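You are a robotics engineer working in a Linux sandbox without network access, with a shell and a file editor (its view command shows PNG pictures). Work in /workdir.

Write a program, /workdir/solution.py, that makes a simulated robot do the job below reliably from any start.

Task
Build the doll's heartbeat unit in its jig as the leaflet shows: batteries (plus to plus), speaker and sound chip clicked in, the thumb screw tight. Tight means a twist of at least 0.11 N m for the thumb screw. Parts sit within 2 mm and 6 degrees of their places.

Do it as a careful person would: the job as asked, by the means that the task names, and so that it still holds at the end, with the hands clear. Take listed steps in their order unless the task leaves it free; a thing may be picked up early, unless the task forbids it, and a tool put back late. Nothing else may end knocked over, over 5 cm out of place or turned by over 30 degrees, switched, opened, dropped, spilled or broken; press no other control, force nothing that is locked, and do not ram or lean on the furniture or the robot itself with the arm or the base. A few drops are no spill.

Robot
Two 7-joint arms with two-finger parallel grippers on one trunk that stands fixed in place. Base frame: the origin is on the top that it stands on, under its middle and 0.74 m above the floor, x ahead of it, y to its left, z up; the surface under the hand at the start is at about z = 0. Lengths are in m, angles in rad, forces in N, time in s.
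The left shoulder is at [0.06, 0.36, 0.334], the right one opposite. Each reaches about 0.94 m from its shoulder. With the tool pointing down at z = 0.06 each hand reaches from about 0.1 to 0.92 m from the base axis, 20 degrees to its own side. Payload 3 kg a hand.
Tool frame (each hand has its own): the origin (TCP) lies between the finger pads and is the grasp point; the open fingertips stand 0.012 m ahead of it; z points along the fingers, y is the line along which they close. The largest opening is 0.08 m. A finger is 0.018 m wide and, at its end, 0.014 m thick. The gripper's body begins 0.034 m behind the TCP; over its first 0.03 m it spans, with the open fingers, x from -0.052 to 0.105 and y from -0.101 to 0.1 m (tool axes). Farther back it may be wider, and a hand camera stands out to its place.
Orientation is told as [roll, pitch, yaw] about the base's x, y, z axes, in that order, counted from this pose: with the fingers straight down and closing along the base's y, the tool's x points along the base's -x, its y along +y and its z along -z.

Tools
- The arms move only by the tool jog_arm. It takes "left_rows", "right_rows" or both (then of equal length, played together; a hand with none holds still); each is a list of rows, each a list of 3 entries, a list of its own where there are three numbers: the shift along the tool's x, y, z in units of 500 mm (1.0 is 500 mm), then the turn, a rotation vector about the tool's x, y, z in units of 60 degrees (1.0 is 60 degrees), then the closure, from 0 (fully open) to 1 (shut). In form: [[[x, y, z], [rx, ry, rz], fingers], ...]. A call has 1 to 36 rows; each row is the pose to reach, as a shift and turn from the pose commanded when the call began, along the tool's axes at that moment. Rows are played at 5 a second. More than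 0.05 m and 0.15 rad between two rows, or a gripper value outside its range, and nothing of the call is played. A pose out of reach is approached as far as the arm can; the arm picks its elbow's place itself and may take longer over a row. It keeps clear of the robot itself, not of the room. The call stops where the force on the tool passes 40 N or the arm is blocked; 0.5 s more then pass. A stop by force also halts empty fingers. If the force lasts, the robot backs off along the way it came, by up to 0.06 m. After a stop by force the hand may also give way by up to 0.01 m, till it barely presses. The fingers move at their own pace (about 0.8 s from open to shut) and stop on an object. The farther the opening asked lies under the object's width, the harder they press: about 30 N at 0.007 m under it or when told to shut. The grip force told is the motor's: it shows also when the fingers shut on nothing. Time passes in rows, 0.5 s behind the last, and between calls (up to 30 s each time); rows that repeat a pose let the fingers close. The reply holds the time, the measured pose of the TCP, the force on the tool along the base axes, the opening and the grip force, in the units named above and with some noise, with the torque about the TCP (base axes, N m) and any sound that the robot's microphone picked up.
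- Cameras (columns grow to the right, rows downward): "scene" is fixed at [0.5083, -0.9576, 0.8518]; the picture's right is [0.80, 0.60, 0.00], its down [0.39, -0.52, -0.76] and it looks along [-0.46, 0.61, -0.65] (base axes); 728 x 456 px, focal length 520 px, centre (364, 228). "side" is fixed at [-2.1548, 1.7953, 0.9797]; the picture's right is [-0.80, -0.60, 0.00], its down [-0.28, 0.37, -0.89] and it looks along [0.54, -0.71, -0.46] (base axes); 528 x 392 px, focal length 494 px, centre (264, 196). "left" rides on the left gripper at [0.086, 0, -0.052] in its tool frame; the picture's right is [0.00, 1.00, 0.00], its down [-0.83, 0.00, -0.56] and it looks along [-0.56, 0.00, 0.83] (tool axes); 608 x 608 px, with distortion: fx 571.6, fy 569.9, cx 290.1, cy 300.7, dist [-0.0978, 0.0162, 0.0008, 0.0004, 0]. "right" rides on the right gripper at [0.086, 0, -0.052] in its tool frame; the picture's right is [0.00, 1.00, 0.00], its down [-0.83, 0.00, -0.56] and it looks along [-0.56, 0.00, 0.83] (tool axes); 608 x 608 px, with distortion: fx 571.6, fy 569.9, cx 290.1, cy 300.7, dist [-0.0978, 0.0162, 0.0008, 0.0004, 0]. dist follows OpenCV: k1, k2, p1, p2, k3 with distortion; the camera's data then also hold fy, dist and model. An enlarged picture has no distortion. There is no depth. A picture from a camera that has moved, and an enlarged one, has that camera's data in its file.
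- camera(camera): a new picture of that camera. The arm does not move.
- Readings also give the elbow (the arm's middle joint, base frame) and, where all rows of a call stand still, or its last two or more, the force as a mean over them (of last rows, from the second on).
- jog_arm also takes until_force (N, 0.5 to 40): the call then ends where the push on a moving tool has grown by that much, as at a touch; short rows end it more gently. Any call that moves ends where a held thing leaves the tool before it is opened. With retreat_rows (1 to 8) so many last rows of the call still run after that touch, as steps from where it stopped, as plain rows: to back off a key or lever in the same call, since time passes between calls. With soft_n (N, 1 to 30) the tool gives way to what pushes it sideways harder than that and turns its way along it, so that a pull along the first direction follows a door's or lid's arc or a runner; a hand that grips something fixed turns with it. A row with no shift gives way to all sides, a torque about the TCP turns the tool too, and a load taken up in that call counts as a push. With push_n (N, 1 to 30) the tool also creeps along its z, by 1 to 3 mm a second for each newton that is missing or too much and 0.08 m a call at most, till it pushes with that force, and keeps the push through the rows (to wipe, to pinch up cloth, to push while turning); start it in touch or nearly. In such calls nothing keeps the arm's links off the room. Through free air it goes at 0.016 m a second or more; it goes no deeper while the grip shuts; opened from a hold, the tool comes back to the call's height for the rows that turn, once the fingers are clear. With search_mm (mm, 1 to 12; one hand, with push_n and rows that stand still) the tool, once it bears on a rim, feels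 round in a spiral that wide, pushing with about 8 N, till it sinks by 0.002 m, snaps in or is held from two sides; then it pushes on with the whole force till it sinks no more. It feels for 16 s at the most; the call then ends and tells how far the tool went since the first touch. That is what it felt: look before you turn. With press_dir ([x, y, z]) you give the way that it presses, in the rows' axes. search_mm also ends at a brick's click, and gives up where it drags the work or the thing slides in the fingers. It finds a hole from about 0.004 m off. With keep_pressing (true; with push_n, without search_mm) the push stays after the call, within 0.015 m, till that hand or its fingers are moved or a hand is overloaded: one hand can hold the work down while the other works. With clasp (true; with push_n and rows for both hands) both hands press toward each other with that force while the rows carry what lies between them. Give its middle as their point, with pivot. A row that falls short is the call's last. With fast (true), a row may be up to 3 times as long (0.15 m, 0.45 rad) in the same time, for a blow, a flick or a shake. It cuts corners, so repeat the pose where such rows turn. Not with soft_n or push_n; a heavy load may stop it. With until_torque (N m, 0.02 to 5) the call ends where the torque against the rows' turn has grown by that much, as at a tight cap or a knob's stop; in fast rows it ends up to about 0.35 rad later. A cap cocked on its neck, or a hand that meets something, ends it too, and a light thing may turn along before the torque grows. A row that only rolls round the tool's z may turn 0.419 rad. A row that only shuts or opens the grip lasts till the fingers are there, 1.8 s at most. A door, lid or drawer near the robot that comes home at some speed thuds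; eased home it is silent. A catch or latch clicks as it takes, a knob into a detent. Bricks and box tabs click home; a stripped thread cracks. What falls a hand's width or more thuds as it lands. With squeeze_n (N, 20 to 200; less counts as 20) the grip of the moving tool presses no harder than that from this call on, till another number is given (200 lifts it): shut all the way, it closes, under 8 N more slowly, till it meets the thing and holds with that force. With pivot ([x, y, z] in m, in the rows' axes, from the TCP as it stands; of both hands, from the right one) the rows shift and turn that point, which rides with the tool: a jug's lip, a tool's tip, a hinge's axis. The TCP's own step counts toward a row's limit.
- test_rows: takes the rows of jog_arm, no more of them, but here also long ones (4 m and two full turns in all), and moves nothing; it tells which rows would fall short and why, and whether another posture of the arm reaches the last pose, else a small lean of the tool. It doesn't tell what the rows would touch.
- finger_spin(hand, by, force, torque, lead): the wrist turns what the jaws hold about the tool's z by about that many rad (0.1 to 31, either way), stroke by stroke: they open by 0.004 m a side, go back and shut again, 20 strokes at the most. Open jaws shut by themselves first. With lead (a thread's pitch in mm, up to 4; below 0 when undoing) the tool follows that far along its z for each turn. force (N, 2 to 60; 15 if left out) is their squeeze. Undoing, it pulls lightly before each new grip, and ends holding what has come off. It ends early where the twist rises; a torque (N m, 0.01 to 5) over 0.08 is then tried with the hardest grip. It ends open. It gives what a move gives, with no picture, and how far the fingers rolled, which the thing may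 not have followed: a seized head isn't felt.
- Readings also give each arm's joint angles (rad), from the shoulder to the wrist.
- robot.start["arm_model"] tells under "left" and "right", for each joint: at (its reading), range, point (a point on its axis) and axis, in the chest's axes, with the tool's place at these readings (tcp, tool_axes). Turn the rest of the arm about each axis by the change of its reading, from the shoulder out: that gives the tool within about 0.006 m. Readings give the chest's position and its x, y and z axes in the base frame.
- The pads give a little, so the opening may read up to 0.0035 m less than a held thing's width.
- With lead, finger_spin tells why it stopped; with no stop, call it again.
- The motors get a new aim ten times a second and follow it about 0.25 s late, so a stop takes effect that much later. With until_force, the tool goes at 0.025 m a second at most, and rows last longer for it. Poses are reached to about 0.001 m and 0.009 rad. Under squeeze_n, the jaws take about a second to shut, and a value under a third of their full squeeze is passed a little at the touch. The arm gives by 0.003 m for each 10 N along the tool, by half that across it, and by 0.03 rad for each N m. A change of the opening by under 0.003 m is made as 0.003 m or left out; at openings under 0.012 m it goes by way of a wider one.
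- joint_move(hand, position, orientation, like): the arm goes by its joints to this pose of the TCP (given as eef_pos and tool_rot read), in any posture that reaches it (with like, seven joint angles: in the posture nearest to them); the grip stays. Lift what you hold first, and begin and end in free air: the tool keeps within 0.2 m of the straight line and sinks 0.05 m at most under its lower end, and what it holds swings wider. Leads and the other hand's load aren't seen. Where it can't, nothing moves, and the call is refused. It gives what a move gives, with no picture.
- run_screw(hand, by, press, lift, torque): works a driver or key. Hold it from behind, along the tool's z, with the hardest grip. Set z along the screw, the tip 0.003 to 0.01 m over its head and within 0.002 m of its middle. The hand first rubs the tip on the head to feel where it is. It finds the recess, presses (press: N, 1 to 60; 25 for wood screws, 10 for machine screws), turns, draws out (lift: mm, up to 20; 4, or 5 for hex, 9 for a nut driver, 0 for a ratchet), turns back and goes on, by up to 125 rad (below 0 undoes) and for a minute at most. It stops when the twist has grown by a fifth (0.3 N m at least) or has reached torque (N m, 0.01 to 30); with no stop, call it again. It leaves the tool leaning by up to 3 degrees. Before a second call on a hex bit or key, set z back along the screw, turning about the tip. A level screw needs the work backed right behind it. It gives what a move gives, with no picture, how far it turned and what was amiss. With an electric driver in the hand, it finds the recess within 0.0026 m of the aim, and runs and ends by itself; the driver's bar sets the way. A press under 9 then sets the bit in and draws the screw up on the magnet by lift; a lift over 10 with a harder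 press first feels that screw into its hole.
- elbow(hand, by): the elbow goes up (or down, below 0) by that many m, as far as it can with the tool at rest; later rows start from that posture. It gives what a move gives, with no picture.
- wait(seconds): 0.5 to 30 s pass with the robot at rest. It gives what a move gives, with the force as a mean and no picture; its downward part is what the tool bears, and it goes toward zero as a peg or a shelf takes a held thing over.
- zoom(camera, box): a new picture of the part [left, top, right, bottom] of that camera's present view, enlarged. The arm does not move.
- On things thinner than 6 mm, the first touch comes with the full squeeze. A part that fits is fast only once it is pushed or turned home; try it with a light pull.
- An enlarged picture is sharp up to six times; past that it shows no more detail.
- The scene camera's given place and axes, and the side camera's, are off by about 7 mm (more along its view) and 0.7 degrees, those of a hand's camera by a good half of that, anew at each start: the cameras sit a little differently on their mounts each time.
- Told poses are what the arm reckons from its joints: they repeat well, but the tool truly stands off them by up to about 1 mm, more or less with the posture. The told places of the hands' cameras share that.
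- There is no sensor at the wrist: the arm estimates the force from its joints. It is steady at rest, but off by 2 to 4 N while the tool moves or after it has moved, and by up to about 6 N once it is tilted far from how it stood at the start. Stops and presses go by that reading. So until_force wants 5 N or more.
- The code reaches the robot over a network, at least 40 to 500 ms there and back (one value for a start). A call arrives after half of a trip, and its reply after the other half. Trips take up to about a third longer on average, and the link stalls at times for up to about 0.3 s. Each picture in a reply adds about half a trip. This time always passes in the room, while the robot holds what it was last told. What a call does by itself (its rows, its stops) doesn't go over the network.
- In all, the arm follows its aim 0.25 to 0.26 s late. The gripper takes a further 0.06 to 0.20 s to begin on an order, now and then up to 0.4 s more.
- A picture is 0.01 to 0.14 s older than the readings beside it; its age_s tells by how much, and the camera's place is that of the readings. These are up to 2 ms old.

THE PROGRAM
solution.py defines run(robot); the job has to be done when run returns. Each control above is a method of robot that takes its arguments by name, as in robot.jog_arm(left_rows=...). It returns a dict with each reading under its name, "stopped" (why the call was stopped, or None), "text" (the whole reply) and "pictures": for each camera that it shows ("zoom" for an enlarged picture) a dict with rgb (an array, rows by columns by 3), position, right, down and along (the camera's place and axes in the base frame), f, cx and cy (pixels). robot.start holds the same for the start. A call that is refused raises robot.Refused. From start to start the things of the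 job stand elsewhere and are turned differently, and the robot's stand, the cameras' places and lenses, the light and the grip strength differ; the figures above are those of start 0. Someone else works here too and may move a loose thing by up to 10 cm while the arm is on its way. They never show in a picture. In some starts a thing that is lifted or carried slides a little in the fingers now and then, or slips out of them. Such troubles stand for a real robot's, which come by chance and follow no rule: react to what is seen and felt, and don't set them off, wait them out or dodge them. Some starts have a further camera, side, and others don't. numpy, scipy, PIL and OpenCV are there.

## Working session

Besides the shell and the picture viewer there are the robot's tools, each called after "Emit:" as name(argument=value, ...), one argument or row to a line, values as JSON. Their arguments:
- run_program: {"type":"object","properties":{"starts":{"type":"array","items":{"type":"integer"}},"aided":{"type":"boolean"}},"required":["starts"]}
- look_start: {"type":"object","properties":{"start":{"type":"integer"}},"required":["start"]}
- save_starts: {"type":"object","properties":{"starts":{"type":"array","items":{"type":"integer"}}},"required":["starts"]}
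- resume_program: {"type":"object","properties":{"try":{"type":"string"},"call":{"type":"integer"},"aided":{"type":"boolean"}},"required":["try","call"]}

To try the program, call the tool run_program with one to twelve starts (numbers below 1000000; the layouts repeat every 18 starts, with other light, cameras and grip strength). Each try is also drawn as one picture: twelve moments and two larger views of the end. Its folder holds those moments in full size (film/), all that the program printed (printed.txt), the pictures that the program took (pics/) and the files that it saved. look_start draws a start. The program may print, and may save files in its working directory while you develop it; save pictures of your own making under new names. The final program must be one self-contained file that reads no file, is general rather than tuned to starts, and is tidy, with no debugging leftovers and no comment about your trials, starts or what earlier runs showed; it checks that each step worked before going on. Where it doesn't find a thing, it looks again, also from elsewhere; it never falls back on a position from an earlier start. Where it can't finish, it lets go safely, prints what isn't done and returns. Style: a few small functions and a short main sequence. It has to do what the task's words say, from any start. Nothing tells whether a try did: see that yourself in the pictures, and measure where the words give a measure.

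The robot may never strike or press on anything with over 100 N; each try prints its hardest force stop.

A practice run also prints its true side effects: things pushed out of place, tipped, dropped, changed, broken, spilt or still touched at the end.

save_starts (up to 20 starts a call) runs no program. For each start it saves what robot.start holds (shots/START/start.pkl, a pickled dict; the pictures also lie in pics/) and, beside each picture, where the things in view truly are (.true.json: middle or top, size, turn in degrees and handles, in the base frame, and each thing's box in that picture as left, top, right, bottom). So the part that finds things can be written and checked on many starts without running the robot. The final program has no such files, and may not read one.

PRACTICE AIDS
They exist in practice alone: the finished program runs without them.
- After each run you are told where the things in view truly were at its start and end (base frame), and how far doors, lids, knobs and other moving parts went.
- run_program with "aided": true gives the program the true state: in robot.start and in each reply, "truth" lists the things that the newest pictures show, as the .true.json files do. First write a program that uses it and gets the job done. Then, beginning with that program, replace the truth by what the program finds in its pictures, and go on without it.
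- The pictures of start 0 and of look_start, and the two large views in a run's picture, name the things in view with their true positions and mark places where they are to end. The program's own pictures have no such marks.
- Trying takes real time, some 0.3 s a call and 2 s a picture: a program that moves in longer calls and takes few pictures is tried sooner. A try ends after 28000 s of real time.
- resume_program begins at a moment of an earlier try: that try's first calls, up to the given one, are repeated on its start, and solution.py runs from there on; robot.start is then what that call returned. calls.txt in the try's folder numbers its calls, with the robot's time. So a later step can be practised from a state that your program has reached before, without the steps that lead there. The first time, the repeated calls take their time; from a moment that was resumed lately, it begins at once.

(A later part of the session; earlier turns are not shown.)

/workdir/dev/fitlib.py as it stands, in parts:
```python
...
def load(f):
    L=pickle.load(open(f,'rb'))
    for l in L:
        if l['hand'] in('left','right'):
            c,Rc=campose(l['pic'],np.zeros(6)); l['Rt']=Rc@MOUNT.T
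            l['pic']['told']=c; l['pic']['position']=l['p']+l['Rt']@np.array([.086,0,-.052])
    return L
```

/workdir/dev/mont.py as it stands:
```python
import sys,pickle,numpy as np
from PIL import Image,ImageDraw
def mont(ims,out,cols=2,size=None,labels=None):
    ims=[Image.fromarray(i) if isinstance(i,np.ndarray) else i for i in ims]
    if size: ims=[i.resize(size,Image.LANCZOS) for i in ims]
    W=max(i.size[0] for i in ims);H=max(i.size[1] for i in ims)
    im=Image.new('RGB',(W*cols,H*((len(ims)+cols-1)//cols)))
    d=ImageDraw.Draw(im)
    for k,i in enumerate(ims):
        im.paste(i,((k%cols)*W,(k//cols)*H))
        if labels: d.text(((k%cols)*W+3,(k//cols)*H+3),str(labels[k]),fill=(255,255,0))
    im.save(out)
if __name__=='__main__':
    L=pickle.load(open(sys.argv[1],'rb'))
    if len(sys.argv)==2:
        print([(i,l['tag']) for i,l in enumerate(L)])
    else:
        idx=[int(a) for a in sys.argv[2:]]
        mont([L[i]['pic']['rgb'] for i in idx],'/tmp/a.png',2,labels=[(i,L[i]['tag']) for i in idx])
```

View /tmp/a.png

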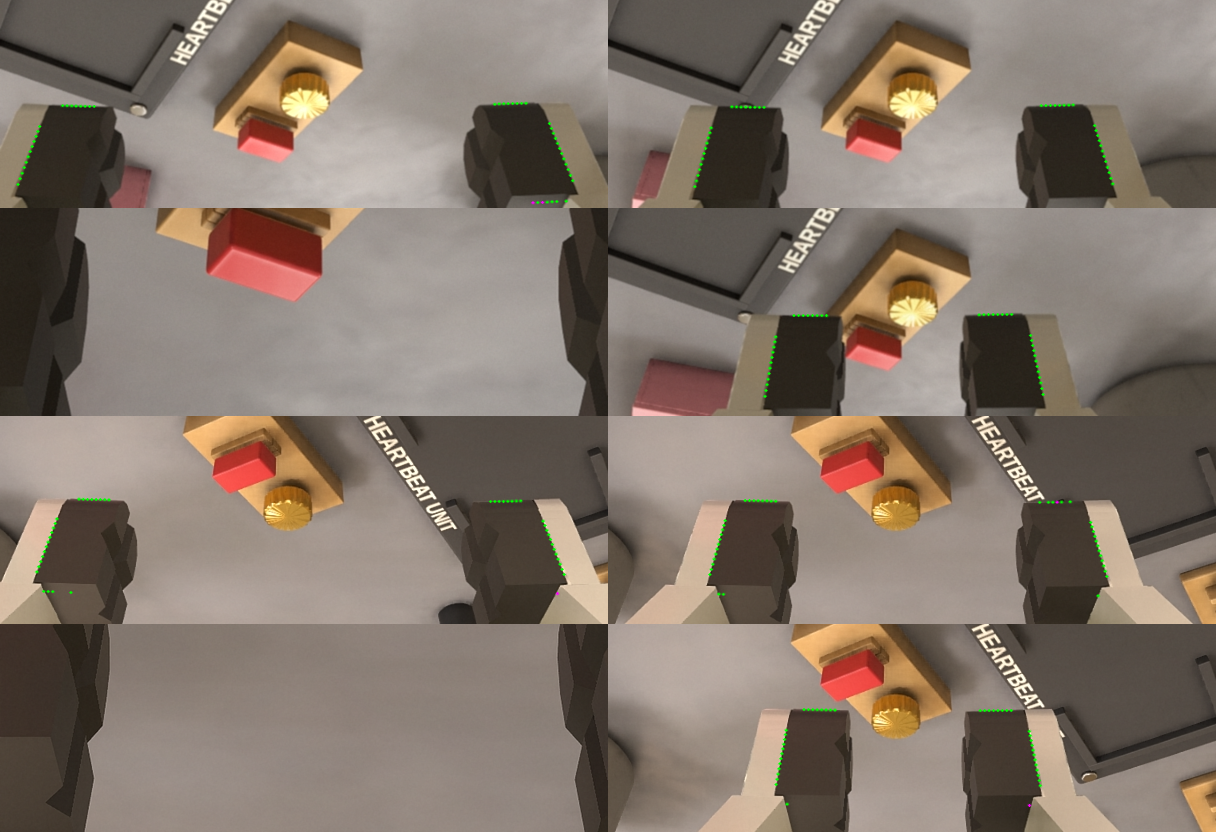

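```bash
cd /workdir
cd dev && cat > lib1.py <<'EOF'
import numpy as np, pickle, time
from scipy.spatial.transform import Rotation as Rot
R0=np.diag([-1.,1,-1])
np.set_printoptions(precision=1,suppress=True,linewidth=200)
def rpy(r,p,y): return Rot.from_euler('xyz',[r,p,y],degrees=True).as_matrix()@R0
LOG=[]; OUT=open('out.txt','w')
def log(*a): print(*a,file=OUT,flush=True)
STD=('time','left_','right_','chest','head','left joints','right joints')
class Arm:
    "mm; moves are relative to the measured pose"
    def __init__(s,robot,name):
        s.robot,s.name=robot,name; s.read(robot.start); s.grip=1. if robot.start[name+'_grip_force']>5 else 1-s.w/80
    def read(s,r):
        s.r=r; n=s.name
        s.p=np.array(r[n+'_eef_pos'])*1e3; s.R=Rot.from_euler('xyz',r[n+'_tool_rot']).as_matrix()@R0
        s.w=r[n+'_grip_width']*1e3; s.F=np.array(r[n+'_contact_force']); s.q=np.array(r[n+'_joint angles'])
    def rep(s,tag):
        r=s.r
        log(s.name[0],tag,'t',r['time'],'p',s.p,'rot',np.degrees(r[s.name+'_tool_rot']),'F',s.F,'M',r[s.name+'_moment'],'w %.1f'%s.w,'g',r[s.name+'_grip_force'],r['stopped'] or '',' | '.join(l for l in r['text'].split('\n') if not l.startswith(STD)))
    def rel(s,d=(0,0,0),rv=(0,0,0),w=None,step=40,hold=0,tag='',**kw):
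        if w is not None: s.grip=1-w/80
        d=s.R.T@np.array(d,float); rv=s.R.T@np.array(rv,float)
        n=int(max(1,np.ceil(np.linalg.norm(d)/step),np.ceil(np.linalg.norm(rv)/0.14)))
        rows=[[list(d*k/n/500),list(rv*k/n/(np.pi/3)),s.grip] for k in list(range(1,n+1))+[n]*hold]
        s.read(s.robot.jog_arm(**{s.name+'_rows':rows},**kw)); s.rep(tag)
    def move(s,p,R=None,**kw):
        s.rel(np.array(p)-s.p,(0,0,0) if R is None else Rot.from_matrix(R@s.R.T).as_rotvec(),**kw)
    def fine(s,p,R,n=4):
        for _ in range(n):
            s.move(p,R,hold=1,tag='fine')
            if np.linalg.norm(s.p-p)<.2: break
    def jm(s,p,R):
        p=np.array(p)/1e3; sg=1 if s.name=='right' else -1
        az=np.arctan2(p[1]+sg*.36,p[0]-.06); e=Rot.from_matrix(R@R0).as_euler('xyz')
        s.read(s.robot.joint_move(hand=s.name,position=[float(a) for a in p],orientation=[float(a) for a in e],like=[sg*az,0.0,0,2.3,0,0.9,sg*(az-e[2])])); s.rep('jm')
    def wait(s,t=.5): s.read(s.robot.wait(seconds=t)); s.rep('wait')
    def snap(s,tag,box=None):
        r=s.robot.camera(camera=s.name) if box is None else s.robot.zoom(camera=s.name,box=box)
        pic=r['pictures'][s.name if box is None else 'zoom']
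        LOG.append(dict(tag=tag,hand=s.name,pic=pic,p=s.p/1e3,R=s.R.copy(),q=s.q.copy(),w=s.w/1e3,truth=r.get('truth')))
        pickle.dump(LOG,open('log.pkl','wb'))
        log('snap',len(LOG)-1,tag,[(t['name'][-7:],t['centre'],t['yaw'],t['tilt']) for t in r.get('truth') or [] if abs(t['centre'][0]-s.p[0]/1e3)<.06 and abs(t['centre'][1]-s.p[1]/1e3)<.08])
EOF
cat > ex3.py <<'EOF'
def run(robot):
    L,R=Arm(robot,'left'),Arm(robot,'right')
    L.move([L.p[0],L.p[1],370]); R.move([R.p[0],R.p[1],370])
    L.jm([300,680,370],rpy(0,0,30))
    R.jm([330,0,250],rpy(0,0,90))
    R.move([380,0,25],rpy(0,0,90),w=0); R.fine([380,0,16],rpy(0,0,90))
    R.rel([0,0,-10],step=1,until_force=5,tag='touch'); R.wait()
    R.rel([0,0,-1],hold=2); R.rel([0,0,-1],hold=2); R.rel([0,0,1],hold=2);R.rel([0,0,1],hold=2);R.rel([0,0,1],hold=2);R.rel([0,0,1],hold=2)
    R.rel([0,0,60])
    Rc=rpy(0,0,90-13.35)
    R.move([354.06,140.55,70],Rc,w=66); R.snap('pre')
    R.move([354.06,140.55,20],Rc); R.fine([354.06,140.55,16.8],Rc); R.snap('at')
    R.rel(w=0,hold=4,tag='shut'); R.snap('shut')
    R.rel([0,0,40],tag='lift'); R.snap('lifted')
    Rj=rpy(0,0,90)
    R.move([289.8,-60,56],Rj); R.snap('over')
    R.move([289.8,-60,32],Rj); R.fine([289.8,-60,30.5],Rj); R.snap('over2')
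    R.rel([0,0,-10],step=1,until_force=6,tag='down'); R.wait(); R.snap('down')
    R.rel(w=60,hold=3,tag='open'); R.rel([0,0,60]); R.snap('after')
EOF
cat lib1.py ex3.py > ../solution.py
```

```text
(no output)
```

Emit:
run_program(
  starts=[3],
  aided=true,
)

```text
start 3: the program ran to its end; ended at 53 s after 44 calls; force stops 0; side effects: none; picture: runs/006_start3/film.png
truly, at the start (base frame, m): heartbeat case middle [0.354, 0.141, 0.014], turned -103.0 degrees; circuit board middle [0.326, -0.217, 0.018], turned -88.0 degrees; heartbeat lid middle [0.236, 0.155, 0.014], turned -77.0 degrees; battery middle [0.318, -0.305, 0.013], turned -90.0 degrees; battery middle [0.362, -0.305, 0.013], turned -90.0 degrees; speaker middle [0.222, -0.195, 0.007], turned -107.0 degrees; sound chip middle [0.2, -0.004, 0.019], turned -90.0 degrees; thumb screw middle [0.2, -0.037, 0.015], turned -90.0 degrees; leaflet middle [0.554, 0.0, 0.133], turned -86.0 degrees; hollow doll leg middle [0.309, 0.312, 0.016], turned -90.0 degrees
truly, at the end (base frame, m): heartbeat case middle [0.344, 0.142, 0.014], turned -103.0 degrees; circuit board middle [0.326, -0.217, 0.018], turned -88.0 degrees; heartbeat lid middle [0.236, 0.155, 0.014], turned -77.0 degrees; battery middle [0.318, -0.305, 0.013], turned -90.0 degrees; battery middle [0.362, -0.305, 0.013], turned -90.0 degrees; speaker middle [0.222, -0.195, 0.007], turned -107.0 degrees; sound chip middle [0.2, -0.004, 0.019], turned -90.0 degrees; thumb screw middle [0.2, -0.037, 0.015], turned -90.0 degrees; leaflet middle [0.554, 0.0, 0.133], turned -86.0 degrees; hollow doll leg middle [0.309, 0.312, 0.016], turned -90.0 degrees; leaflet middle [0.569, 0.66, 0.133], turned -90.0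 degrees; hollow doll head middle [0.31, 0.395, 0.031], turned -90.0 degrees
```

```bash
cd /workdir/runs; d=$(ls -d * | tail -1); echo $d; cut -c1-260 $d/out.txt
```

```text
006_start3
l  t 1.1 p [631.7 175.6 370.8] rot [0. 0. 0.] F [ 0.5 -0.1 -0.9] M [0.05, 0.03, -0.07] w 79.9 g 0.2  
r  t 2.1 p [ 625.8 -243.8  370.4] rot [0. 0. 0.] F [ 1.   3.1 -1.2] M [-0.12, 0.13, -0.02] w 79.9 g 0.0  
l jm t 5.1 p [299.7 680.5 369.7] rot [-0.1  0.  29.8] F [0.7 0.6 1.2] M [0.14, -0.01, 0.05] w 79.9 g 0.1  
r jm t 7.4 p [330.    0.5 249.7] rot [ 0.2 -0.1 90.1] F [-0.1  0.8 -2.3] M [0.1, -0.2, 0.13] w 79.9 g 0.0  
r  t 9.3 p [381.   -0.9  25.5] rot [ 0.1  0.1 90.1] F [-0.9  2.8  0.1] M [-0.08, -0.28, 0.13] w 0.0 g 22.2  
r fine t 10.4 p [379.4  -0.6  15.9] rot [-0.4  0.  89.6] F [1.1 2.4 0.5] M [0.02, -0.04, 0.16] w 0.0 g 21.8  
r fine t 11.5 p [380.2   0.7  16. ] rot [ 0.1  0.1 90.1] F [1.9 2.2 0.8] M [-0.04, 0.03, 0.15] w 0.0 g 21.3  
r fine t 12.6 p [380.3  -0.3  15.9] rot [ 0.1  0.1 90.1] F [1.4 2.9 1.1] M [-0.06, -0.03, 0.13] w 0.0 g 22.4  
r fine t 13.7 p [380.3  -0.3  15.9] rot [ 0.1  0.1 90.1] F [1.5 2.8 1. ] M [-0.06, -0.01, 0.14] w 0.0 g 21.8  
r touch t 15.9 p [379.9  -0.1  12.4] rot [ 0.1  0.1 90.1] F [ 1.1  2.5 -0.1] M [-0.01, -0.01, 0.22] w 0.0 g 21.5 stopped in row 7 (right hand): the force on the tool changed by as much as was asked; the commanded pose now lies on the row's line, as far along a
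r wait t 17.1 p [379.9  -0.1  12.4] rot [ 0.1  0.1 90.1] F [1.1 2.5 0. ] M [0.0, -0.01, 0.22] w 0.0 g 21.3  
r  t 18.4 p [379.9  -0.2  12.4] rot [ 0.   0.  90.1] F [0.3 1.8 2.8] M [-0.01, -0.04, 0.22] w 0.0 g 22.2  
r  t 19.7 p [379.9  -0.2  12.4] rot [ 0.   0.  90.1] F [-0.2  0.8  5.3] M [0.01, -0.01, 0.21] w 0.0 g 22.0  
r  t 21.0 p [379.9  -0.2  12.4] rot [ 0.   0.  90.1] F [0.4 1.6 3.1] M [0.0, -0.02, 0.21] w 0.0 g 22.0  
r  t 22.3 p [379.9  -0.1  12.4] rot [ 0.1  0.1 90.1] F [0.6 1.9 0.8] M [0.01, -0.03, 0.22] w 0.0 g 21.8  
r  t 23.6 p [380.   -0.2  13.4] rot [ 0.1  0.1 90.1] F [ 1.   1.9 -0.2] M [0.07, -0.02, 0.18] w 0.0 g 21.7  
r  t 24.9 p [379.8  -0.2  14.3] rot [ 0.1  0.1 90.1] F [ 0.3  1.9 -0.3] M [0.04, -0.12, 0.13] w 0.0 g 21.9  
r  t 26.0 p [380.1  -0.8  75. ] rot [-0.1 -0.1 89.7] F [ 0.7  2.8 -2.5] M [-0.1, 0.06, 0.01] w 0.0 g 21.8  
r  t 27.5 p [353.3 141.2  69.2] rot [-0.1  0.  76.8] F [ 0.8  2.4 -1.1] M [-0.11, 0.0, 0.06] w 66.4 g 0.0  
snap 0 pre [('at case', [0.354, 0.141, 0.014], -103.0, 0)]
r  t 28.9 p [353.7 140.6  20.3] rot [ 0.   0.  76.9] F [1.3 1.9 0.6] M [0.06, 0.09, 0.17] w 66.4 g 0.1  
r fine t 30.0 p [353.8 140.6  17. ] rot [ 0.   0.  76.4] F [ 0.4  2.6 -0.5] M [-0.06, 0.06, 0.2] w 66.4 g 0.0  
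r fine t 31.1 p [354.8 140.6  17.1] rot [ 0.   0.  76.4] F [ 0.3  2.4 -0.6] M [-0.11, 0.05, 0.1] w 66.4 g 0.1  
r fine t 32.2 p [353.9 140.5  17. ] rot [ 0.   0.  76.9] F [ 0.2  2.2 -0.9] M [-0.06, 0.06, 0.13] w 66.4 g 0.0  
r fine t 33.4 p [353.6 140.2  15.9] rot [ 0.   0.  76.9] F [0.2 1.4 0. ] M [0.01, 0.04, 0.14] w 66.4 g 0.2  
snap 1 at [('at case', [0.354, 0.141, 0.014], -103.0, 0)]
r shut t 35.6 p [353.9 140.4  17.1] rot [ 0.  -0.2 76.9] F [-1.   2.4  2.8] M [0.08, -0.06, 0.14] w 50.7 g 27.9  
snap 2 shut [('at case', [0.354, 0.14, 0.014], -103.0, 0)]
r lift t 37.2 p [353.8 139.7  56.3] rot [ 0.  -0.1 76.9] F [-0.7  1.2 -0.6] M [0.0, -0.13, 0.14] w 15.3 g 0.0 stopped in row 1 (right hand): the held thing left the tool; the commanded pose is now the measured one stopped in row 1 (right hand): the held thing 
snap 3 lifted [('at case', [0.344, 0.142, 0.014], -103.0, 0)]
r  t 38.2 p [351.  131.   56.2] rot [-0.1 -0.2 77.4] F [-0.8  2.  -0.6] M [-0.07, -0.07, 0.13] w 0.0 g 17.6 stopped in row 1 (right hand): the held thing left the tool; the commanded pose is now the measured one stopped in row 1 (right hand): the held thing le
snap 4 over [('at case', [0.344, 0.142, 0.014], -103.0, 0)]
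r  t 40.4 p [289.3 -60.8  32.5] rot [-0.1 -0.3 90. ] F [ 0.1  1.7 -1.2] M [0.15, 0.04, 0.1] w 0.0 g 18.1  
r fine t 41.5 p [290.4 -59.1  30.3] rot [-0.1  0.4 89.9] F [ 0.   1.6 -1.2] M [0.11, 0.03, 0.18] w 0.0 g 17.3  
r fine t 42.6 p [289.4 -60.5  30.4] rot [ 0.5  0.  89.9] F [-0.1  2.2 -1. ] M [0.05, -0.01, 0.16] w 0.0 g 18.2  
r fine t 43.7 p [290.3 -59.5  30.1] rot [ 0.  -0.1 89.9] F [ 0.2  1.4 -1.1] M [0.1, -0.05, 0.16] w 0.0 g 18.2  
r fine t 44.8 p [289.6 -60.1  30.6] rot [ 0.  -0.1 90.4] F [-0.3  1.9 -1. ] M [0.05, -0.08, 0.16] w 0.0 g 18.2  
snap 5 over2 []
r down t 47.8 p [289.5 -60.   20.5] rot [ 0.  -0.1 90.4] F [-0.6  1.1  0.5] M [0.16, -0.07, 0.3] w 0.0 g 18.0  
r wait t 49.0 p [289.6 -60.   20.6] rot [ 0.  -0.1 90.4] F [-0.6  0.8  0.6] M [0.2, -0.07, 0.29] w 0.0 g 17.8  
snap 6 down []
r open t 51.6 p [289.5 -59.9  20.5] rot [ 0.  -0.1 90.4] F [-0.8  0.9  0.7] M [0.18, -0.1, 0.28] w 59.6 g 0.1  
r  t 52.7 p [289.3 -60.5  81.2] rot [ 0.  -0.2 90.3] F [ 0.9  2.3 -1.8] M [-0.02, -0.02, 0.06] w 59.6 g 0.1  
snap 7 after []
```

```bash
cd /workdir/runs/006_start3; grep -h "touch" out.txt | cut -c100-600; python3 - <<'EOF'
import sys;sys.path.insert(0,'/workdir/dev')
from mont import *
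L=pickle.load(open('log.pkl','rb'))
mont([L[i]['pic']['rgb'] for i in (1,2,3)],'/tmp/a.png',3,size=(420,420))
EOF
```

```text
 w 0.0 g 21.5 stopped in row 7 (right hand): the force on the tool changed by as much as was asked; the commanded pose now lies on the row's line, as far along as the tool got stopped in row 7 (right hand): the force on the tool changed by as much as was asked; the commanded pose now lies on the row's line, as far along as the tool got
```

View /tmp/a.png

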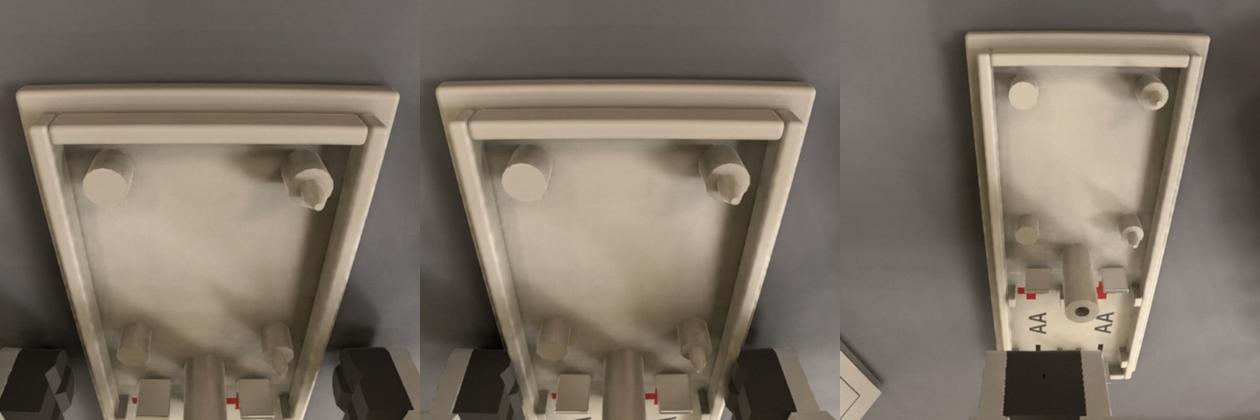

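```bash
cd /workdir/dev && cat > ex4.py <<'EOF'
def run(robot):
    R=Arm(robot,'right'); R.rep=lambda t:None
    R.move([380,0,60],rpy(0,0,90),hold=3)
    R0_=R.R.copy(); c=np.array([380.,0,60]); data=[]
    R.R=rpy(0,0,90)
    def go(rows,tag):
        nonlocal c
        Rn=rpy(0,0,90)
        r=robot.jog_arm(right_rows=[[list(Rn.T@np.array(d,float)/500),[0,0,0],0] for d in rows]); R.read(r)
        c=c+rows[-1]; data.append((tag,c.copy(),R.p.copy(),r['right_tool_rot'],R.q))
    rng=np.random.default_rng(0)
    for k in range(12): go([np.array([.2,0,0])]*2,'x.2')
    for k in range(12): go([np.array([-.2,0,0])]*2,'x-.2')
    for k in range(12): go([np.array([0,.2,0])]*2,'y.2')
    for k in range(12): go([np.array([0,-.2,0])]*2,'y-.2')
    for k in range(12): go([np.array([0,0,-.5])]*2,'z-.5')
    for s in (1,2,5,15):
        for k in range(6):
            d=rng.normal(size=3);d*=s/np.linalg.norm(d)
            go([d]*2,'s%d'%s); go([-d]*2,'s%d'%s)
    for k in range(6):
        d=rng.normal(size=3);d*=5/np.linalg.norm(d)
        go([d]*10,'hold'); go([-d*k/10 for k in range(1,11)],'slow')
    pickle.dump(data,open('data.pkl','wb'))
EOF
cat lib1.py ex4.py > ../solution.py
```

```text
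(no output)
```

Emit:
resume_program(
  try="006_start3",
  call=4,
  aided=true,
)

```text
start 3: the program ran to its end; ended at 162 s after 121 calls; force stops 0; side effects: none; picture: runs/007_start3/film.png
truly, at the start (base frame, m): heartbeat case middle [0.354, 0.141, 0.014], turned -103.0 degrees; circuit board middle [0.326, -0.217, 0.018], turned -88.0 degrees; heartbeat lid middle [0.236, 0.155, 0.014], turned -77.0 degrees; battery middle [0.318, -0.305, 0.013], turned -90.0 degrees; battery middle [0.362, -0.305, 0.013], turned -90.0 degrees; speaker middle [0.222, -0.195, 0.007], turned -107.0 degrees; sound chip middle [0.2, -0.004, 0.019], turned -90.0 degrees; thumb screw middle [0.2, -0.037, 0.015], turned -90.0 degrees; leaflet middle [0.554, 0.0, 0.133], turned -86.0 degrees; hollow doll leg middle [0.309, 0.312, 0.016], turned -90.0 degrees
truly, at the end (base frame, m): heartbeat case middle [0.354, 0.141, 0.014], turned -103.0 degrees; circuit board middle [0.326, -0.217, 0.018], turned -88.0 degrees; heartbeat lid middle [0.236, 0.155, 0.014], turned -77.0 degrees; battery middle [0.318, -0.305, 0.013], turned -90.0 degrees; battery middle [0.362, -0.305, 0.013], turned -90.0 degrees; speaker middle [0.222, -0.195, 0.007], turned -107.0 degrees; sound chip middle [0.2, -0.004, 0.019], turned -90.0 degrees; thumb screw middle [0.2, -0.037, 0.015], turned -90.0 degrees; leaflet middle [0.554, 0.0, 0.133], turned -86.0 degrees; hollow doll leg middle [0.309, 0.312, 0.016], turned -90.0 degrees; leaflet middle [0.569, 0.66, 0.133], turned -90.0 degrees; hollow doll head middle [0.31, 0.395, 0.031], turned -90.0 degrees
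```

```bash
cd /workdir/runs; d=$(ls -d * | tail -1); echo $d; python3 - $d <<'EOF'
import pickle,sys,numpy as np,itertools
D=pickle.load(open(sys.argv[1]+'/data.pkl','rb'))
m=np.mean([p-c for t,c,p,r,q in D],0);print(m)
for t,g in itertools.groupby(D,lambda d:d[0]):
    g=list(g);print(t)
    for k in range(3): print('   ',' '.join('%5.1f'%(p-c-m)[k] for t,c,p,r,q in g),'  |',' '.join('%4.1f'%(np.degrees(r[k])-90*(k==2)) for t,c,p,r,q in g))
EOF
```

```text
007_start3
[ 0.77112922 -0.6381295   0.2545381 ]
x.2
     -0.1  -0.3  -0.5   0.3   0.1  -0.1  -0.3  -0.5  -0.7  -0.1  -0.3  -0.5   | -0.2 -0.2 -0.2 -0.2 -0.2 -0.2 -0.2 -0.2 -0.2 -0.2 -0.2 -0.2
      0.0   0.0   0.0   0.2   0.2   0.2   0.2   0.2   0.2   0.3   0.3   0.3   | -0.1 -0.1 -0.1 -0.1 -0.1 -0.1 -0.1 -0.1 -0.1 -0.1 -0.1 -0.1
     -0.1  -0.1  -0.1  -0.2  -0.2  -0.2  -0.2  -0.2  -0.2  -0.2  -0.2  -0.2   |  0.0  0.0  0.0  0.0  0.0  0.0  0.0  0.0  0.0  0.0  0.0  0.0
x-.2
     -0.3  -0.1   0.1   0.3  -0.3  -0.1   0.1   0.3   0.5  -0.2   0.1   0.3   | -0.2 -0.2 -0.2 -0.2 -0.2 -0.2 -0.2 -0.2 -0.2 -0.2 -0.2 -0.2
      0.3   0.3   0.3   0.3   0.3   0.3   0.3   0.3   0.3  -0.1  -0.1  -0.1   | -0.1 -0.1 -0.1 -0.1 -0.1 -0.1 -0.1 -0.1 -0.1 -0.1 -0.1 -0.1
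     -0.2  -0.2  -0.2  -0.2  -0.3  -0.3  -0.3  -0.3  -0.3  -0.4  -0.5  -0.5   |  0.0  0.0  0.0  0.0  0.0  0.0  0.0  0.0  0.0  0.0  0.0  0.0
y.2
      0.3   0.3   0.3   0.0   0.0   0.0   0.0   0.0  -0.1  -0.1  -0.1  -0.1   | -0.2 -0.2 -0.2 -0.2 -0.2 -0.2 -0.2 -0.2 -0.2 -0.2 -0.2 -0.2
     -0.3  -0.5  -0.7   0.2   0.0  -0.2  -0.4  -0.6  -0.1  -0.3  -0.5  -0.7   | -0.1 -0.1 -0.1 -0.1 -0.1 -0.1 -0.1 -0.1 -0.1 -0.1 -0.1 -0.1
     -0.5  -0.5  -0.5  -0.2  -0.2  -0.2  -0.2  -0.2  -0.3  -0.3  -0.3  -0.3   |  0.0  0.0  0.0  0.0  0.0  0.0  0.0  0.0  0.0  0.0  0.0  0.0
y-.2
     -0.1  -0.1  -0.1  -0.1  -0.1   0.0   0.0  -0.1  -0.1  -0.1  -0.1  -0.1   | -0.2 -0.2 -0.2 -0.2 -0.2 -0.2 -0.2 -0.2 -0.2 -0.2 -0.2 -0.2
     -0.5  -0.3  -0.1   0.1   0.3   0.2   0.4  -0.6  -0.4  -0.2   0.0   0.2   | -0.1 -0.1 -0.1 -0.1 -0.1 -0.1 -0.1 -0.1 -0.1 -0.1 -0.1 -0.1
     -0.3  -0.3  -0.3  -0.3  -0.3   0.0   0.0   0.0   0.0   0.0   0.0   0.0   |  0.0  0.0  0.0  0.0  0.0  0.0  0.0  0.0  0.0  0.0  0.0  0.0
z-.5
     -0.1  -0.1  -0.1  -0.1  -0.1   0.2   0.2   0.0   0.0  -0.2  -0.2   0.0   | -0.2 -0.2 -0.2 -0.2 -0.2 -0.2 -0.2 -0.2 -0.2 -0.2 -0.2 -0.2
      0.2   0.4   0.4   0.3   0.3   0.2   0.2   0.4   0.4   0.2   0.2   0.3   | -0.1 -0.1 -0.1 -0.1 -0.1 -0.1 -0.1 -0.1 -0.1 -0.1 -0.1 -0.1
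      0.5   0.2   0.7  -0.2   0.3  -0.4   0.2  -0.2   0.4  -0.4   0.2  -0.3   |  0.0  0.0  0.0  0.0  0.0  0.0  0.0  0.0  0.0  0.0  0.0  0.0
s1
     -0.4   0.0  -0.1   0.0  -0.2   0.5  -0.2   0.0  -0.2   0.0  -0.1   0.1   | -0.2 -0.2 -0.2 -0.2 -0.2 -0.2 -0.2 -0.2 -0.2 -0.2 -0.2 -0.2
     -0.2  -0.4   0.5  -0.4  -0.2   0.2   0.4  -0.2  -0.2   0.1   0.4  -0.2   | -0.1 -0.1 -0.1 -0.1 -0.1 -0.1 -0.1 -0.1 -0.1 -0.1 -0.1 -0.1
      0.6   0.1  -0.3   0.2  -0.5   0.2   0.2  -0.1   0.5  -0.1   0.1  -0.5   |  0.0  0.0  0.0  0.0  0.0  0.0  0.0  0.0  0.0  0.0  0.0  0.0
s2
      0.2   0.2  -0.1   0.6  -0.0   0.6  -0.3   0.1  -0.0   0.0  -0.2   0.5   | -0.2 -0.2 -0.2 -0.2 -0.2 -0.2 -0.2 -0.2 -0.2 -0.2 -0.2 -0.2
     -0.3   0.3  -0.1  -0.3  -0.0  -0.1   0.3  -0.6  -0.4  -0.7  -0.3   0.0   | -0.1 -0.1 -0.1 -0.1 -0.1 -0.1 -0.1 -0.1 -0.1 -0.1 -0.1 -0.1
     -0.0  -0.3  -0.3   0.0   0.3   0.1   0.4  -0.4   0.1  -0.6   0.3   0.1   |  0.0  0.0  0.0  0.0  0.0  0.0  0.0  0.0  0.0  0.0  0.0  0.0
s5
      0.1  -0.1   0.1  -0.3   0.2   0.0   0.5  -0.3   0.0  -0.1   0.1   0.1   | -0.2 -0.2 -0.2 -0.2 -0.2 -0.2 -0.2 -0.2 -0.2 -0.2 -0.2 -0.2
      0.3  -0.2   0.1  -0.3  -0.4   0.3  -0.1   0.0   0.4   0.0   0.4  -0.7   | -0.1 -0.1 -0.1 -0.1 -0.1 -0.1 -0.1 -0.1 -0.1 -0.1 -0.1 -0.1
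      0.4  -0.2   0.2   0.1   0.6   0.0   0.3   0.2   0.3   0.0   0.4  -0.3   |  0.0  0.0  0.0  0.0  0.0  0.0  0.0  0.0  0.0  0.0  0.0  0.0
s15
     -0.2  -0.5  -0.0   0.4  -0.4   0.2  -0.2  -0.1   0.3   0.3   0.3  -0.2   | -0.2 -0.2 -0.2 -0.2 -0.2 -0.2 -0.2 -0.2 -0.2 -0.2 -0.2 -0.2
     -0.3  -0.3  -0.2   0.1  -0.3  -0.4  -0.2  -0.3   0.1  -0.1  -0.2  -0.3   | -0.1 -0.1 -0.1 -0.1 -0.1  0.0 -0.1 -0.1 -0.1 -0.1 -0.1 -0.1
      0.1   0.3   0.5   0.4  -0.3   0.3  -0.2   0.0   0.1  -0.1  -0.3   0.4   |  0.0  0.0  0.0  0.0  0.0  0.0  0.0  0.0  0.0  0.0  0.0  0.0
hold
      0.2   | -0.2
      0.4   | -0.1
      0.5   |  0.0
slow
     -0.3   | -0.2
      0.0   | -0.1
     -0.3   |  0.0
hold
      0.1   | -0.2
     -0.2   | -0.1
     -0.1   |  0.0
slow
     -0.1   | -0.2
     -0.3   | -0.1
      0.2   |  0.0
hold
      0.4   | -0.2
     -0.6   | -0.1
     -0.3   |  0.0
slow
      0.1   | -0.2
     -0.1   | -0.1
      0.0   |  0.0
hold
      0.1   | -0.2
      0.1   | -0.1
      0.6   |  0.0
slow
     -0.4   | -0.2
     -0.3   | -0.1
      0.7   |  0.0
hold
     -0.1   | -0.2
     -0.3   | -0.1
      0.4   |  0.0
slow
     -0.2   | -0.2
      0.1   | -0.1
      0.4   |  0.0
hold
     -0.1   | -0.2
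     -0.3   | -0.1
      0.4   |  0.0
slow
     -0.1   | -0.2
      0.2   | -0.1
      0.3   |  0.0
```

```bash
cd /workdir/runs; python3 - 007_start3 <<'EOF'
import pickle,sys,numpy as np,itertools
D=pickle.load(open(sys.argv[1]+'/data.pkl','rb'))
P=np.array([d[2] for d in D]);C=np.array([d[1] for d in D])
for k in range(3): print(' '.join('%.1f'%v for v in P[:60,k]))
Q=P[60:]
for k in range(3):
    sc=[(abs(np.exp(2j*np.pi*Q[:,k]/s).mean()),s) for s in np.arange(.5,2,.002)]; print(max(sc))
# any direction lattice?
best=[]
rng=np.random.default_rng(0)
K=rng.uniform(-1.6,1.6,(2000000,3)); K=K[np.linalg.norm(K,axis=1)>.5]
U=np.unique(P.round(1),axis=0)
for c in np.array_split(K,20):
    s=abs(np.exp(2j*np.pi*c@U.T).mean(1)); i=s.argmax(); best.append((round(s[i],2),c[i].round(2).tolist()))
print(sorted(best)[-5:],len(U))
EOF
```

```text
380.9 380.9 380.9 381.9 381.9 381.9 381.9 381.9 381.9 382.7 382.7 382.7 382.7 382.7 382.7 382.7 381.9 381.9 381.9 381.9 381.9 381.0 381.1 381.1 381.1 381.1 381.1 380.8 380.8 380.8 380.8 380.8 380.7 380.7 380.7 380.7 380.7 380.7 380.7 380.7 380.7 380.8 380.8 380.7 380.7 380.7 380.7 380.7 380.7 380.7 380.7 380.7 380.7 381.0 381.0 380.8 380.8 380.6 380.6 380.8
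-0.6 -0.6 -0.6 -0.4 -0.4 -0.4 -0.4 -0.4 -0.4 -0.3 -0.3 -0.3 -0.3 -0.3 -0.3 -0.3 -0.3 -0.3 -0.3 -0.3 -0.3 -0.7 -0.7 -0.7 -0.7 -0.7 -0.7 0.4 0.4 0.4 0.4 0.4 1.1 1.1 1.1 1.1 1.1 1.1 1.1 1.1 1.1 0.8 0.8 -0.4 -0.4 -0.4 -0.4 -0.4 -0.4 -0.2 -0.2 -0.3 -0.3 -0.4 -0.4 -0.2 -0.2 -0.4 -0.4 -0.3
60.2 60.2 60.2 60.1 60.1 60.1 60.1 60.1 60.1 60.1 60.1 60.1 60.1 60.1 60.1 60.1 60.0 60.0 60.0 60.0 60.0 59.9 59.8 59.8 59.8 59.8 59.8 60.1 60.1 60.1 60.1 60.1 60.0 60.0 60.0 60.0 60.0 60.0 60.0 60.0 60.0 60.3 60.3 60.3 60.3 60.3 60.3 60.3 60.3 59.5 59.5 58.1 58.1 56.9 57.0 56.1 56.2 54.9 55.0 54.0
(np.float64(0.3874833391901433), np.float64(1.9980000000000013))
(np.float64(0.5144816910798166), np.float64(1.9700000000000013))
(np.float64(0.44373319309178855), np.float64(1.9980000000000013))
[(np.float64(0.49), [0.11, -0.52, 0.17]), (np.float64(0.5), [-0.21, 0.46, -0.01]), (np.float64(0.5), [0.09, -0.04, 0.51]), (np.float64(0.5), [0.09, -0.04, 0.51]), (np.float64(0.51), [0.21, -0.48, -0.01])] 78
```

```bash
cd /workdir/runs; python3 - 007_start3 <<'EOF'
import pickle,sys,numpy as np,itertools
D=pickle.load(open(sys.argv[1]+'/data.pkl','rb'))
P=np.array([d[2] for d in D]);C=np.array([d[1] for d in D])
for k in range(3):
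    print('away',np.histogram(P[60::2,k]%1+1e-6,10,(0,1))[0],' home',' '.join('%.1f'%v for v in P[61::2,k]))
    print('   ',sorted((round(float(c%1),2),round(float(p-c),1)) for c,p in zip(C[60::2,k],P[60::2,k])))
EOF
```

```text
away [0 3 2 5 1 4 3 6 3 3]  home 380.8 380.8 381.3 380.8 380.8 380.9 381.0 381.4 381.4 380.9 380.8 381.3 380.7 380.5 380.8 380.5 380.7 380.9 380.3 381.2 381.0 380.7 381.1 380.6 380.5 380.7 380.9 380.4 380.6 380.7
    [(0.01, 1.1), (0.02, 0.9), (0.06, 0.7), (0.1, 0.6), (0.12, 0.6), (0.12, 1.2), (0.16, 0.6), (0.19, 0.4), (0.22, 0.9), (0.24, 0.7), (0.25, 0.5), (0.26, 0.9), (0.31, 1.0), (0.34, 0.6), (0.36, 1.2), (0.54, 0.6), (0.54, 0.8), (0.59, 0.6), (0.6, 0.9), (0.61, 0.9), (0.68, 1.0), (0.73, 1.0), (0.74, 0.6), (0.75, 0.6), (0.82, 0.9), (0.85, 0.7), (0.85, 0.8), (0.87, 0.6), (0.94, 0.4), (0.99, 0.8)]
away [4 2 2 4 3 3 2 5 2 3]  home -1.0 -1.0 -0.4 -0.8 -0.5 -0.8 -0.3 -0.9 -0.7 -1.2 -1.3 -0.6 -0.8 -0.9 -0.3 -0.6 -0.6 -1.3 -0.9 -0.5 -1.0 -0.9 -0.7 -0.9 -0.6 -0.9 -0.7 -0.9 -0.5 -0.4
    [(0.05, -0.9), (0.11, -0.8), (0.13, -0.3), (0.15, -0.7), (0.16, -0.7), (0.18, -0.6), (0.18, -0.2), (0.19, -0.9), (0.33, -0.9), (0.34, -0.8), (0.35, -0.9), (0.37, -0.4), (0.44, -0.2), (0.45, -0.6), (0.47, -1.1), (0.54, -0.8), (0.56, -0.3), (0.57, -0.6), (0.58, -0.3), (0.6, -1.0), (0.61, -0.8), (0.63, -0.9), (0.8, -0.9), (0.8, -0.8), (0.85, -0.9), (0.91, -0.2), (0.92, -0.8), (0.96, -0.8), (0.98, -1.3), (0.98, -0.3)]
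away [5 3 1 3 5 6 1 2 3 1]  home 54.4 54.5 54.5 54.2 54.2 53.8 54.0 54.3 54.4 53.9 53.7 54.4 54.1 54.4 54.3 54.5 54.3 54.0 54.6 54.7 54.6 54.3 54.2 54.7 54.0 54.5 54.3 55.0 54.7 54.6
    [(0.02, 0.1), (0.03, 0.5), (0.04, 0.6), (0.06, 0.4), (0.19, -0.1), (0.2, 0.8), (0.39, 0.6), (0.4, 0.4), (0.42, 0.7), (0.44, -0.0), (0.45, -0.1), (0.47, -0.1), (0.49, 0.7), (0.53, 0.8), (0.55, -0.1), (0.56, 0.3), (0.6, -0.2), (0.67, 0.1), (0.67, 0.3), (0.69, 0.3), (0.73, 0.6), (0.74, 0.7), (0.77, 0.2), (0.79, 0.5), (0.81, 0.7), (0.84, 0.9), (0.86, 0.8), (0.89, 0.6), (0.96, 0.8), (0.98, 0.5)]
```

```bash
cd /workdir
cd dev && cat > lib2.py <<'EOF'
import numpy as np, pickle, time
from scipy.spatial.transform import Rotation as Rot
R0=np.diag([-1.,1,-1])
np.set_printoptions(precision=1,suppress=True,linewidth=200)
def rpy(r,p,y): return Rot.from_euler('xyz',[r,p,y],degrees=True).as_matrix()@R0
LOG=[]; OUT=open('out.txt','w')
def log(*a): print(*a,file=OUT,flush=True)
STD=('time','left_','right_','chest','head','left joints','right joints','stopped')
class Arm:
    "mm; tracks the commanded pose"
    n=0
    def __init__(s,robot,name):
        s.robot,s.name=robot,name; s.read(robot.start); s.grip=1. if robot.start[name+'_grip_force']>5 else 1-s.w/80
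        s.cp,s.cR=s.p.copy(),s.R.copy()
    def read(s,r):
        s.r=r; n=s.name
        s.p=np.array(r[n+'_eef_pos'])*1e3; s.R=Rot.from_euler('xyz',r[n+'_tool_rot']).as_matrix()@R0
        s.w=r[n+'_grip_width']*1e3; s.F=np.array(r[n+'_contact_force']); s.q=np.array(r[n+'_joint angles'])
    def rep(s,tag):
        r=s.r; Arm.n+=1
        if tag is not None: log(Arm.n,s.name[0],tag,'p',s.p,'rot',np.degrees(r[s.name+'_tool_rot']),'F',s.F,'w %.1f'%s.w,'g',r[s.name+'_grip_force'],(r['stopped'] or '')[:90],' | '.join(l for l in r['text'].split('\n') if not l.startswith(STD)))
    def play(s,poses,tag='',**kw):
        rows=[[list(s.cR.T@(p-s.cp)/500),list(Rot.from_matrix(s.cR.T@R).as_rotvec()/(np.pi/3)),s.grip] for p,R in poses]
        s.read(s.robot.jog_arm(**{s.name+'_rows':rows},**kw)); s.rep(tag)
        p,R=poses[-1]; st=s.r['stopped']
        if st and 'line' in st:
            d=(p-s.cp)/np.linalg.norm(p-s.cp); s.cp=s.cp+d*(d@(s.p-s.cp)); s.cR=R
        elif st or 'push_n' in kw: s.cp,s.cR=s.p.copy(),s.R.copy()
        else: s.cp,s.cR=np.array(p,float),R
    def move(s,p=None,R=None,w=None,step=40,hold=0,**kw):
        if w is not None: s.grip=1-w/80
        p=s.cp if p is None else np.array(p,float); R=s.cR if R is None else R
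        rv=Rot.from_matrix(R@s.cR.T).as_rotvec()
        n=int(max(1,np.ceil(np.linalg.norm(p-s.cp)/step),np.ceil(np.linalg.norm(rv)/0.14)))
        s.play([(s.cp+(p-s.cp)*k/n,Rot.from_rotvec(rv*k/n).as_matrix()@s.cR) for k in list(range(1,n+1))+[n]*hold],**kw)
    def rel(s,d=(0,0,0),**kw): s.move(s.cp+d,**kw)
    def fine(s,p,R,tol=.2,n=8):
        p=np.array(p,float); s.move(p,R,hold=1,tag=None)
        for k in range(n):
            e=s.p-p; a=np.degrees(Rot.from_matrix(s.R@R.T).as_rotvec()[2])
            bad=abs(e)>[tol,tol,.7]; ba=abs(a)>.16
            if not bad.any() and not ba: break
            c=s.cp-e*np.where(abs(e)>.6,.8,.25*bad); cR=Rot.from_euler('z',-a*(.8 if abs(a)>.35 else .25*ba),degrees=True).as_matrix()@s.cR
            hop=(c+bad*np.array([2,2,0]),Rot.from_euler('z',1.2*ba,degrees=True).as_matrix()@cR)
            s.play([hop,hop,(c,cR),(c,cR)],tag=None)
        log(Arm.n,'fine',k,s.p,'err',s.p-p,'cmd off',s.cp-p,np.degrees(Rot.from_matrix(s.R@R.T).as_rotvec()))
    def jm(s,p,R):
        p=np.array(p)/1e3; sg=1 if s.name=='right' else -1
        az=np.arctan2(p[1]+sg*.36,p[0]-.06); e=Rot.from_matrix(R@R0).as_euler('xyz')
        s.read(s.robot.joint_move(hand=s.name,position=[float(a) for a in p],orientation=[float(a) for a in e],like=[sg*az,0.0,0,2.3,0,0.9,sg*(az-e[2])])); s.rep(None)
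        s.cp,s.cR=p*1e3,R
    def wait(s,t=.5): s.read(s.robot.wait(seconds=t)); s.rep('wait')
    def snap(s,tag,box=None):
        r=s.robot.camera(camera=s.name) if box is None else s.robot.zoom(camera=s.name,box=box)
        pic=r['pictures'][s.name if box is None else 'zoom']; Arm.n+=1
        LOG.append(dict(tag=tag,hand=s.name,pic=pic,p=s.p/1e3,R=s.R.copy(),q=s.q.copy(),w=s.w/1e3,truth=r.get('truth')))
        pickle.dump(LOG,open('log.pkl','wb'))
        log(Arm.n,'snap',len(LOG)-1,tag,[(t['name'][-7:],t['centre'],t['yaw'],t['tilt']) for t in r.get('truth') or [] if abs(t['centre'][0]-s.p[0]/1e3)<.04 and abs(t['centre'][1]-s.p[1]/1e3)<.06])
EOF
cat > ex5.py <<'EOF'
def run(robot):
    L,R=Arm(robot,'left'),Arm(robot,'right')
    L.move([L.p[0],L.p[1],370],tag=None); R.move([R.p[0],R.p[1],370],tag=None)
    L.jm([300,680,370],rpy(0,0,30))
    R.jm([330,0,250],rpy(0,0,90))
    Rc=rpy(0,0,90-13.35)
    R.move([354.06,140.55,70],Rc,w=70)
    R.fine([354.06,140.55,13.3],Rc,.4)
    R.rel(w=0,hold=4,tag='shut')
    R.rel([0,0,40],step=10,tag='lift'); R.snap('lifted')
    Rj=rpy(0,0,90)
    R.move([289.8,-60,56],Rj); R.snap('over')
    R.fine([289.8,-60,27.5],Rj)
    R.rel([0,0,-12],step=1,until_force=6,tag='down'); R.wait(); R.snap('down')
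    R.rel(w=66,hold=3,tag='open'); R.rel([0,0,60]); R.snap('after')
EOF
cat lib2.py ex5.py > ../solution.py
cat > /workdir/dev/o <<'EOF'
#!/bin/bash
cd /workdir/runs; d=${1:-$(ls -d * | tail -1)}; echo $d; cut -c1-${2:-330} $d/out.txt
EOF
chmod +x o
```

```text
(no output)
```

Emit:
run_program(
  starts=[3],
  aided=true,
)

```text
start 3: the program ran to its end; ended at 28 s after 20 calls; force stops 0; side effects: none; picture: runs/008_start3/film.png
truly, at the start (base frame, m): heartbeat case middle [0.354, 0.141, 0.014], turned -103.0 degrees; circuit board middle [0.326, -0.217, 0.018], turned -88.0 degrees; heartbeat lid middle [0.236, 0.155, 0.014], turned -77.0 degrees; battery middle [0.318, -0.305, 0.013], turned -90.0 degrees; battery middle [0.362, -0.305, 0.013], turned -90.0 degrees; speaker middle [0.222, -0.195, 0.007], turned -107.0 degrees; sound chip middle [0.2, -0.004, 0.019], turned -90.0 degrees; thumb screw middle [0.2, -0.037, 0.015], turned -90.0 degrees; leaflet middle [0.554, 0.0, 0.133], turned -86.0 degrees; hollow doll leg middle [0.309, 0.312, 0.016], turned -90.0 degrees
truly, at the end (base frame, m): heartbeat case middle [0.29, -0.06, 0.022], turned -90.0 degrees; circuit board middle [0.326, -0.217, 0.018], turned -88.0 degrees; heartbeat lid middle [0.236, 0.155, 0.014], turned -77.0 degrees; battery middle [0.318, -0.305, 0.013], turned -90.0 degrees; battery middle [0.362, -0.305, 0.013], turned -90.0 degrees; speaker middle [0.222, -0.195, 0.007], turned -107.0 degrees; sound chip middle [0.2, -0.004, 0.019], turned -90.0 degrees; thumb screw middle [0.2, -0.037, 0.015], turned -90.0 degrees; leaflet middle [0.554, 0.0, 0.133], turned -86.0 degrees; hollow doll leg middle [0.309, 0.312, 0.016], turned -90.0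 degrees; leaflet middle [0.569, 0.66, 0.133], turned -90.0 degrees; hollow doll head middle [0.31, 0.395, 0.031], turned -90.0 degrees
```

```bash
/workdir/dev/o
```

```text
008_start3
5 r  p [354.3 140.7  70.1] rot [-0.1  0.1 76.6] F [ 0.9  0.3 -0.6] w 70.0 g 0.0  
6 fine 0 [354.4 140.4  13.1] err [ 0.3 -0.2 -0.2] cmd off [ 0.  0. -0.] [ 0.1 -0.1  0.1]
7 r shut p [354.5 140.3  13.2] rot [-0.1 -0.1 76.7] F [ 0.1  1.5 -1.1] w 57.5 g 27.8  
8 r lift p [354.2 140.2  53.2] rot [-0.1 -0.1 76.6] F [-0.1  0.8 -2.4] w 57.5 g 28.2  
9 snap 0 lifted [('at case', [0.354, 0.14, 0.054], -103.0, 0)]
10 r  p [289.8 -59.9  55.9] rot [ 0.  -0.3 89.9] F [ 0.3  1.8 -2.2] w 50.7 g 26.9  
11 snap 1 over [('at case', [0.29, -0.06, 0.051], -90.0, 0)]
14 fine 2 [289.9 -60.1  27.2] err [ 0.1 -0.1 -0.3] cmd off [ 0.   0.  -0.6] [ 0.  -0.1  0.1]
15 r down p [290.2 -59.9  27.2] rot [-0.1 -0.1 90.1] F [-0.1  1.5 -1.6] w 50.7 g 26.9 stopped in row 3 (right hand): the force on the tool changed by as much as was asked; the  
16 r wait p [290.1 -59.8  27.1] rot [-0.1  0.  90.1] F [-1.6  0.1  3.7] w 50.7 g 26.7  
17 snap 2 down [('at case', [0.29, -0.06, 0.022], -90.0, 0)]
18 r open p [290.1 -59.9  27.1] rot [-0.1  0.  90.1] F [ 0.   1.5 -1. ] w 65.7 g 0.1  
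19 r  p [289.6 -60.4  86.7] rot [-0.1 -0.1 90.1] F [ 0.8  1.6 -1.7] w 65.7 g 0.0  
20 snap 3 after [('at case', [0.29, -0.06, 0.022], -90.0, 0)]
```

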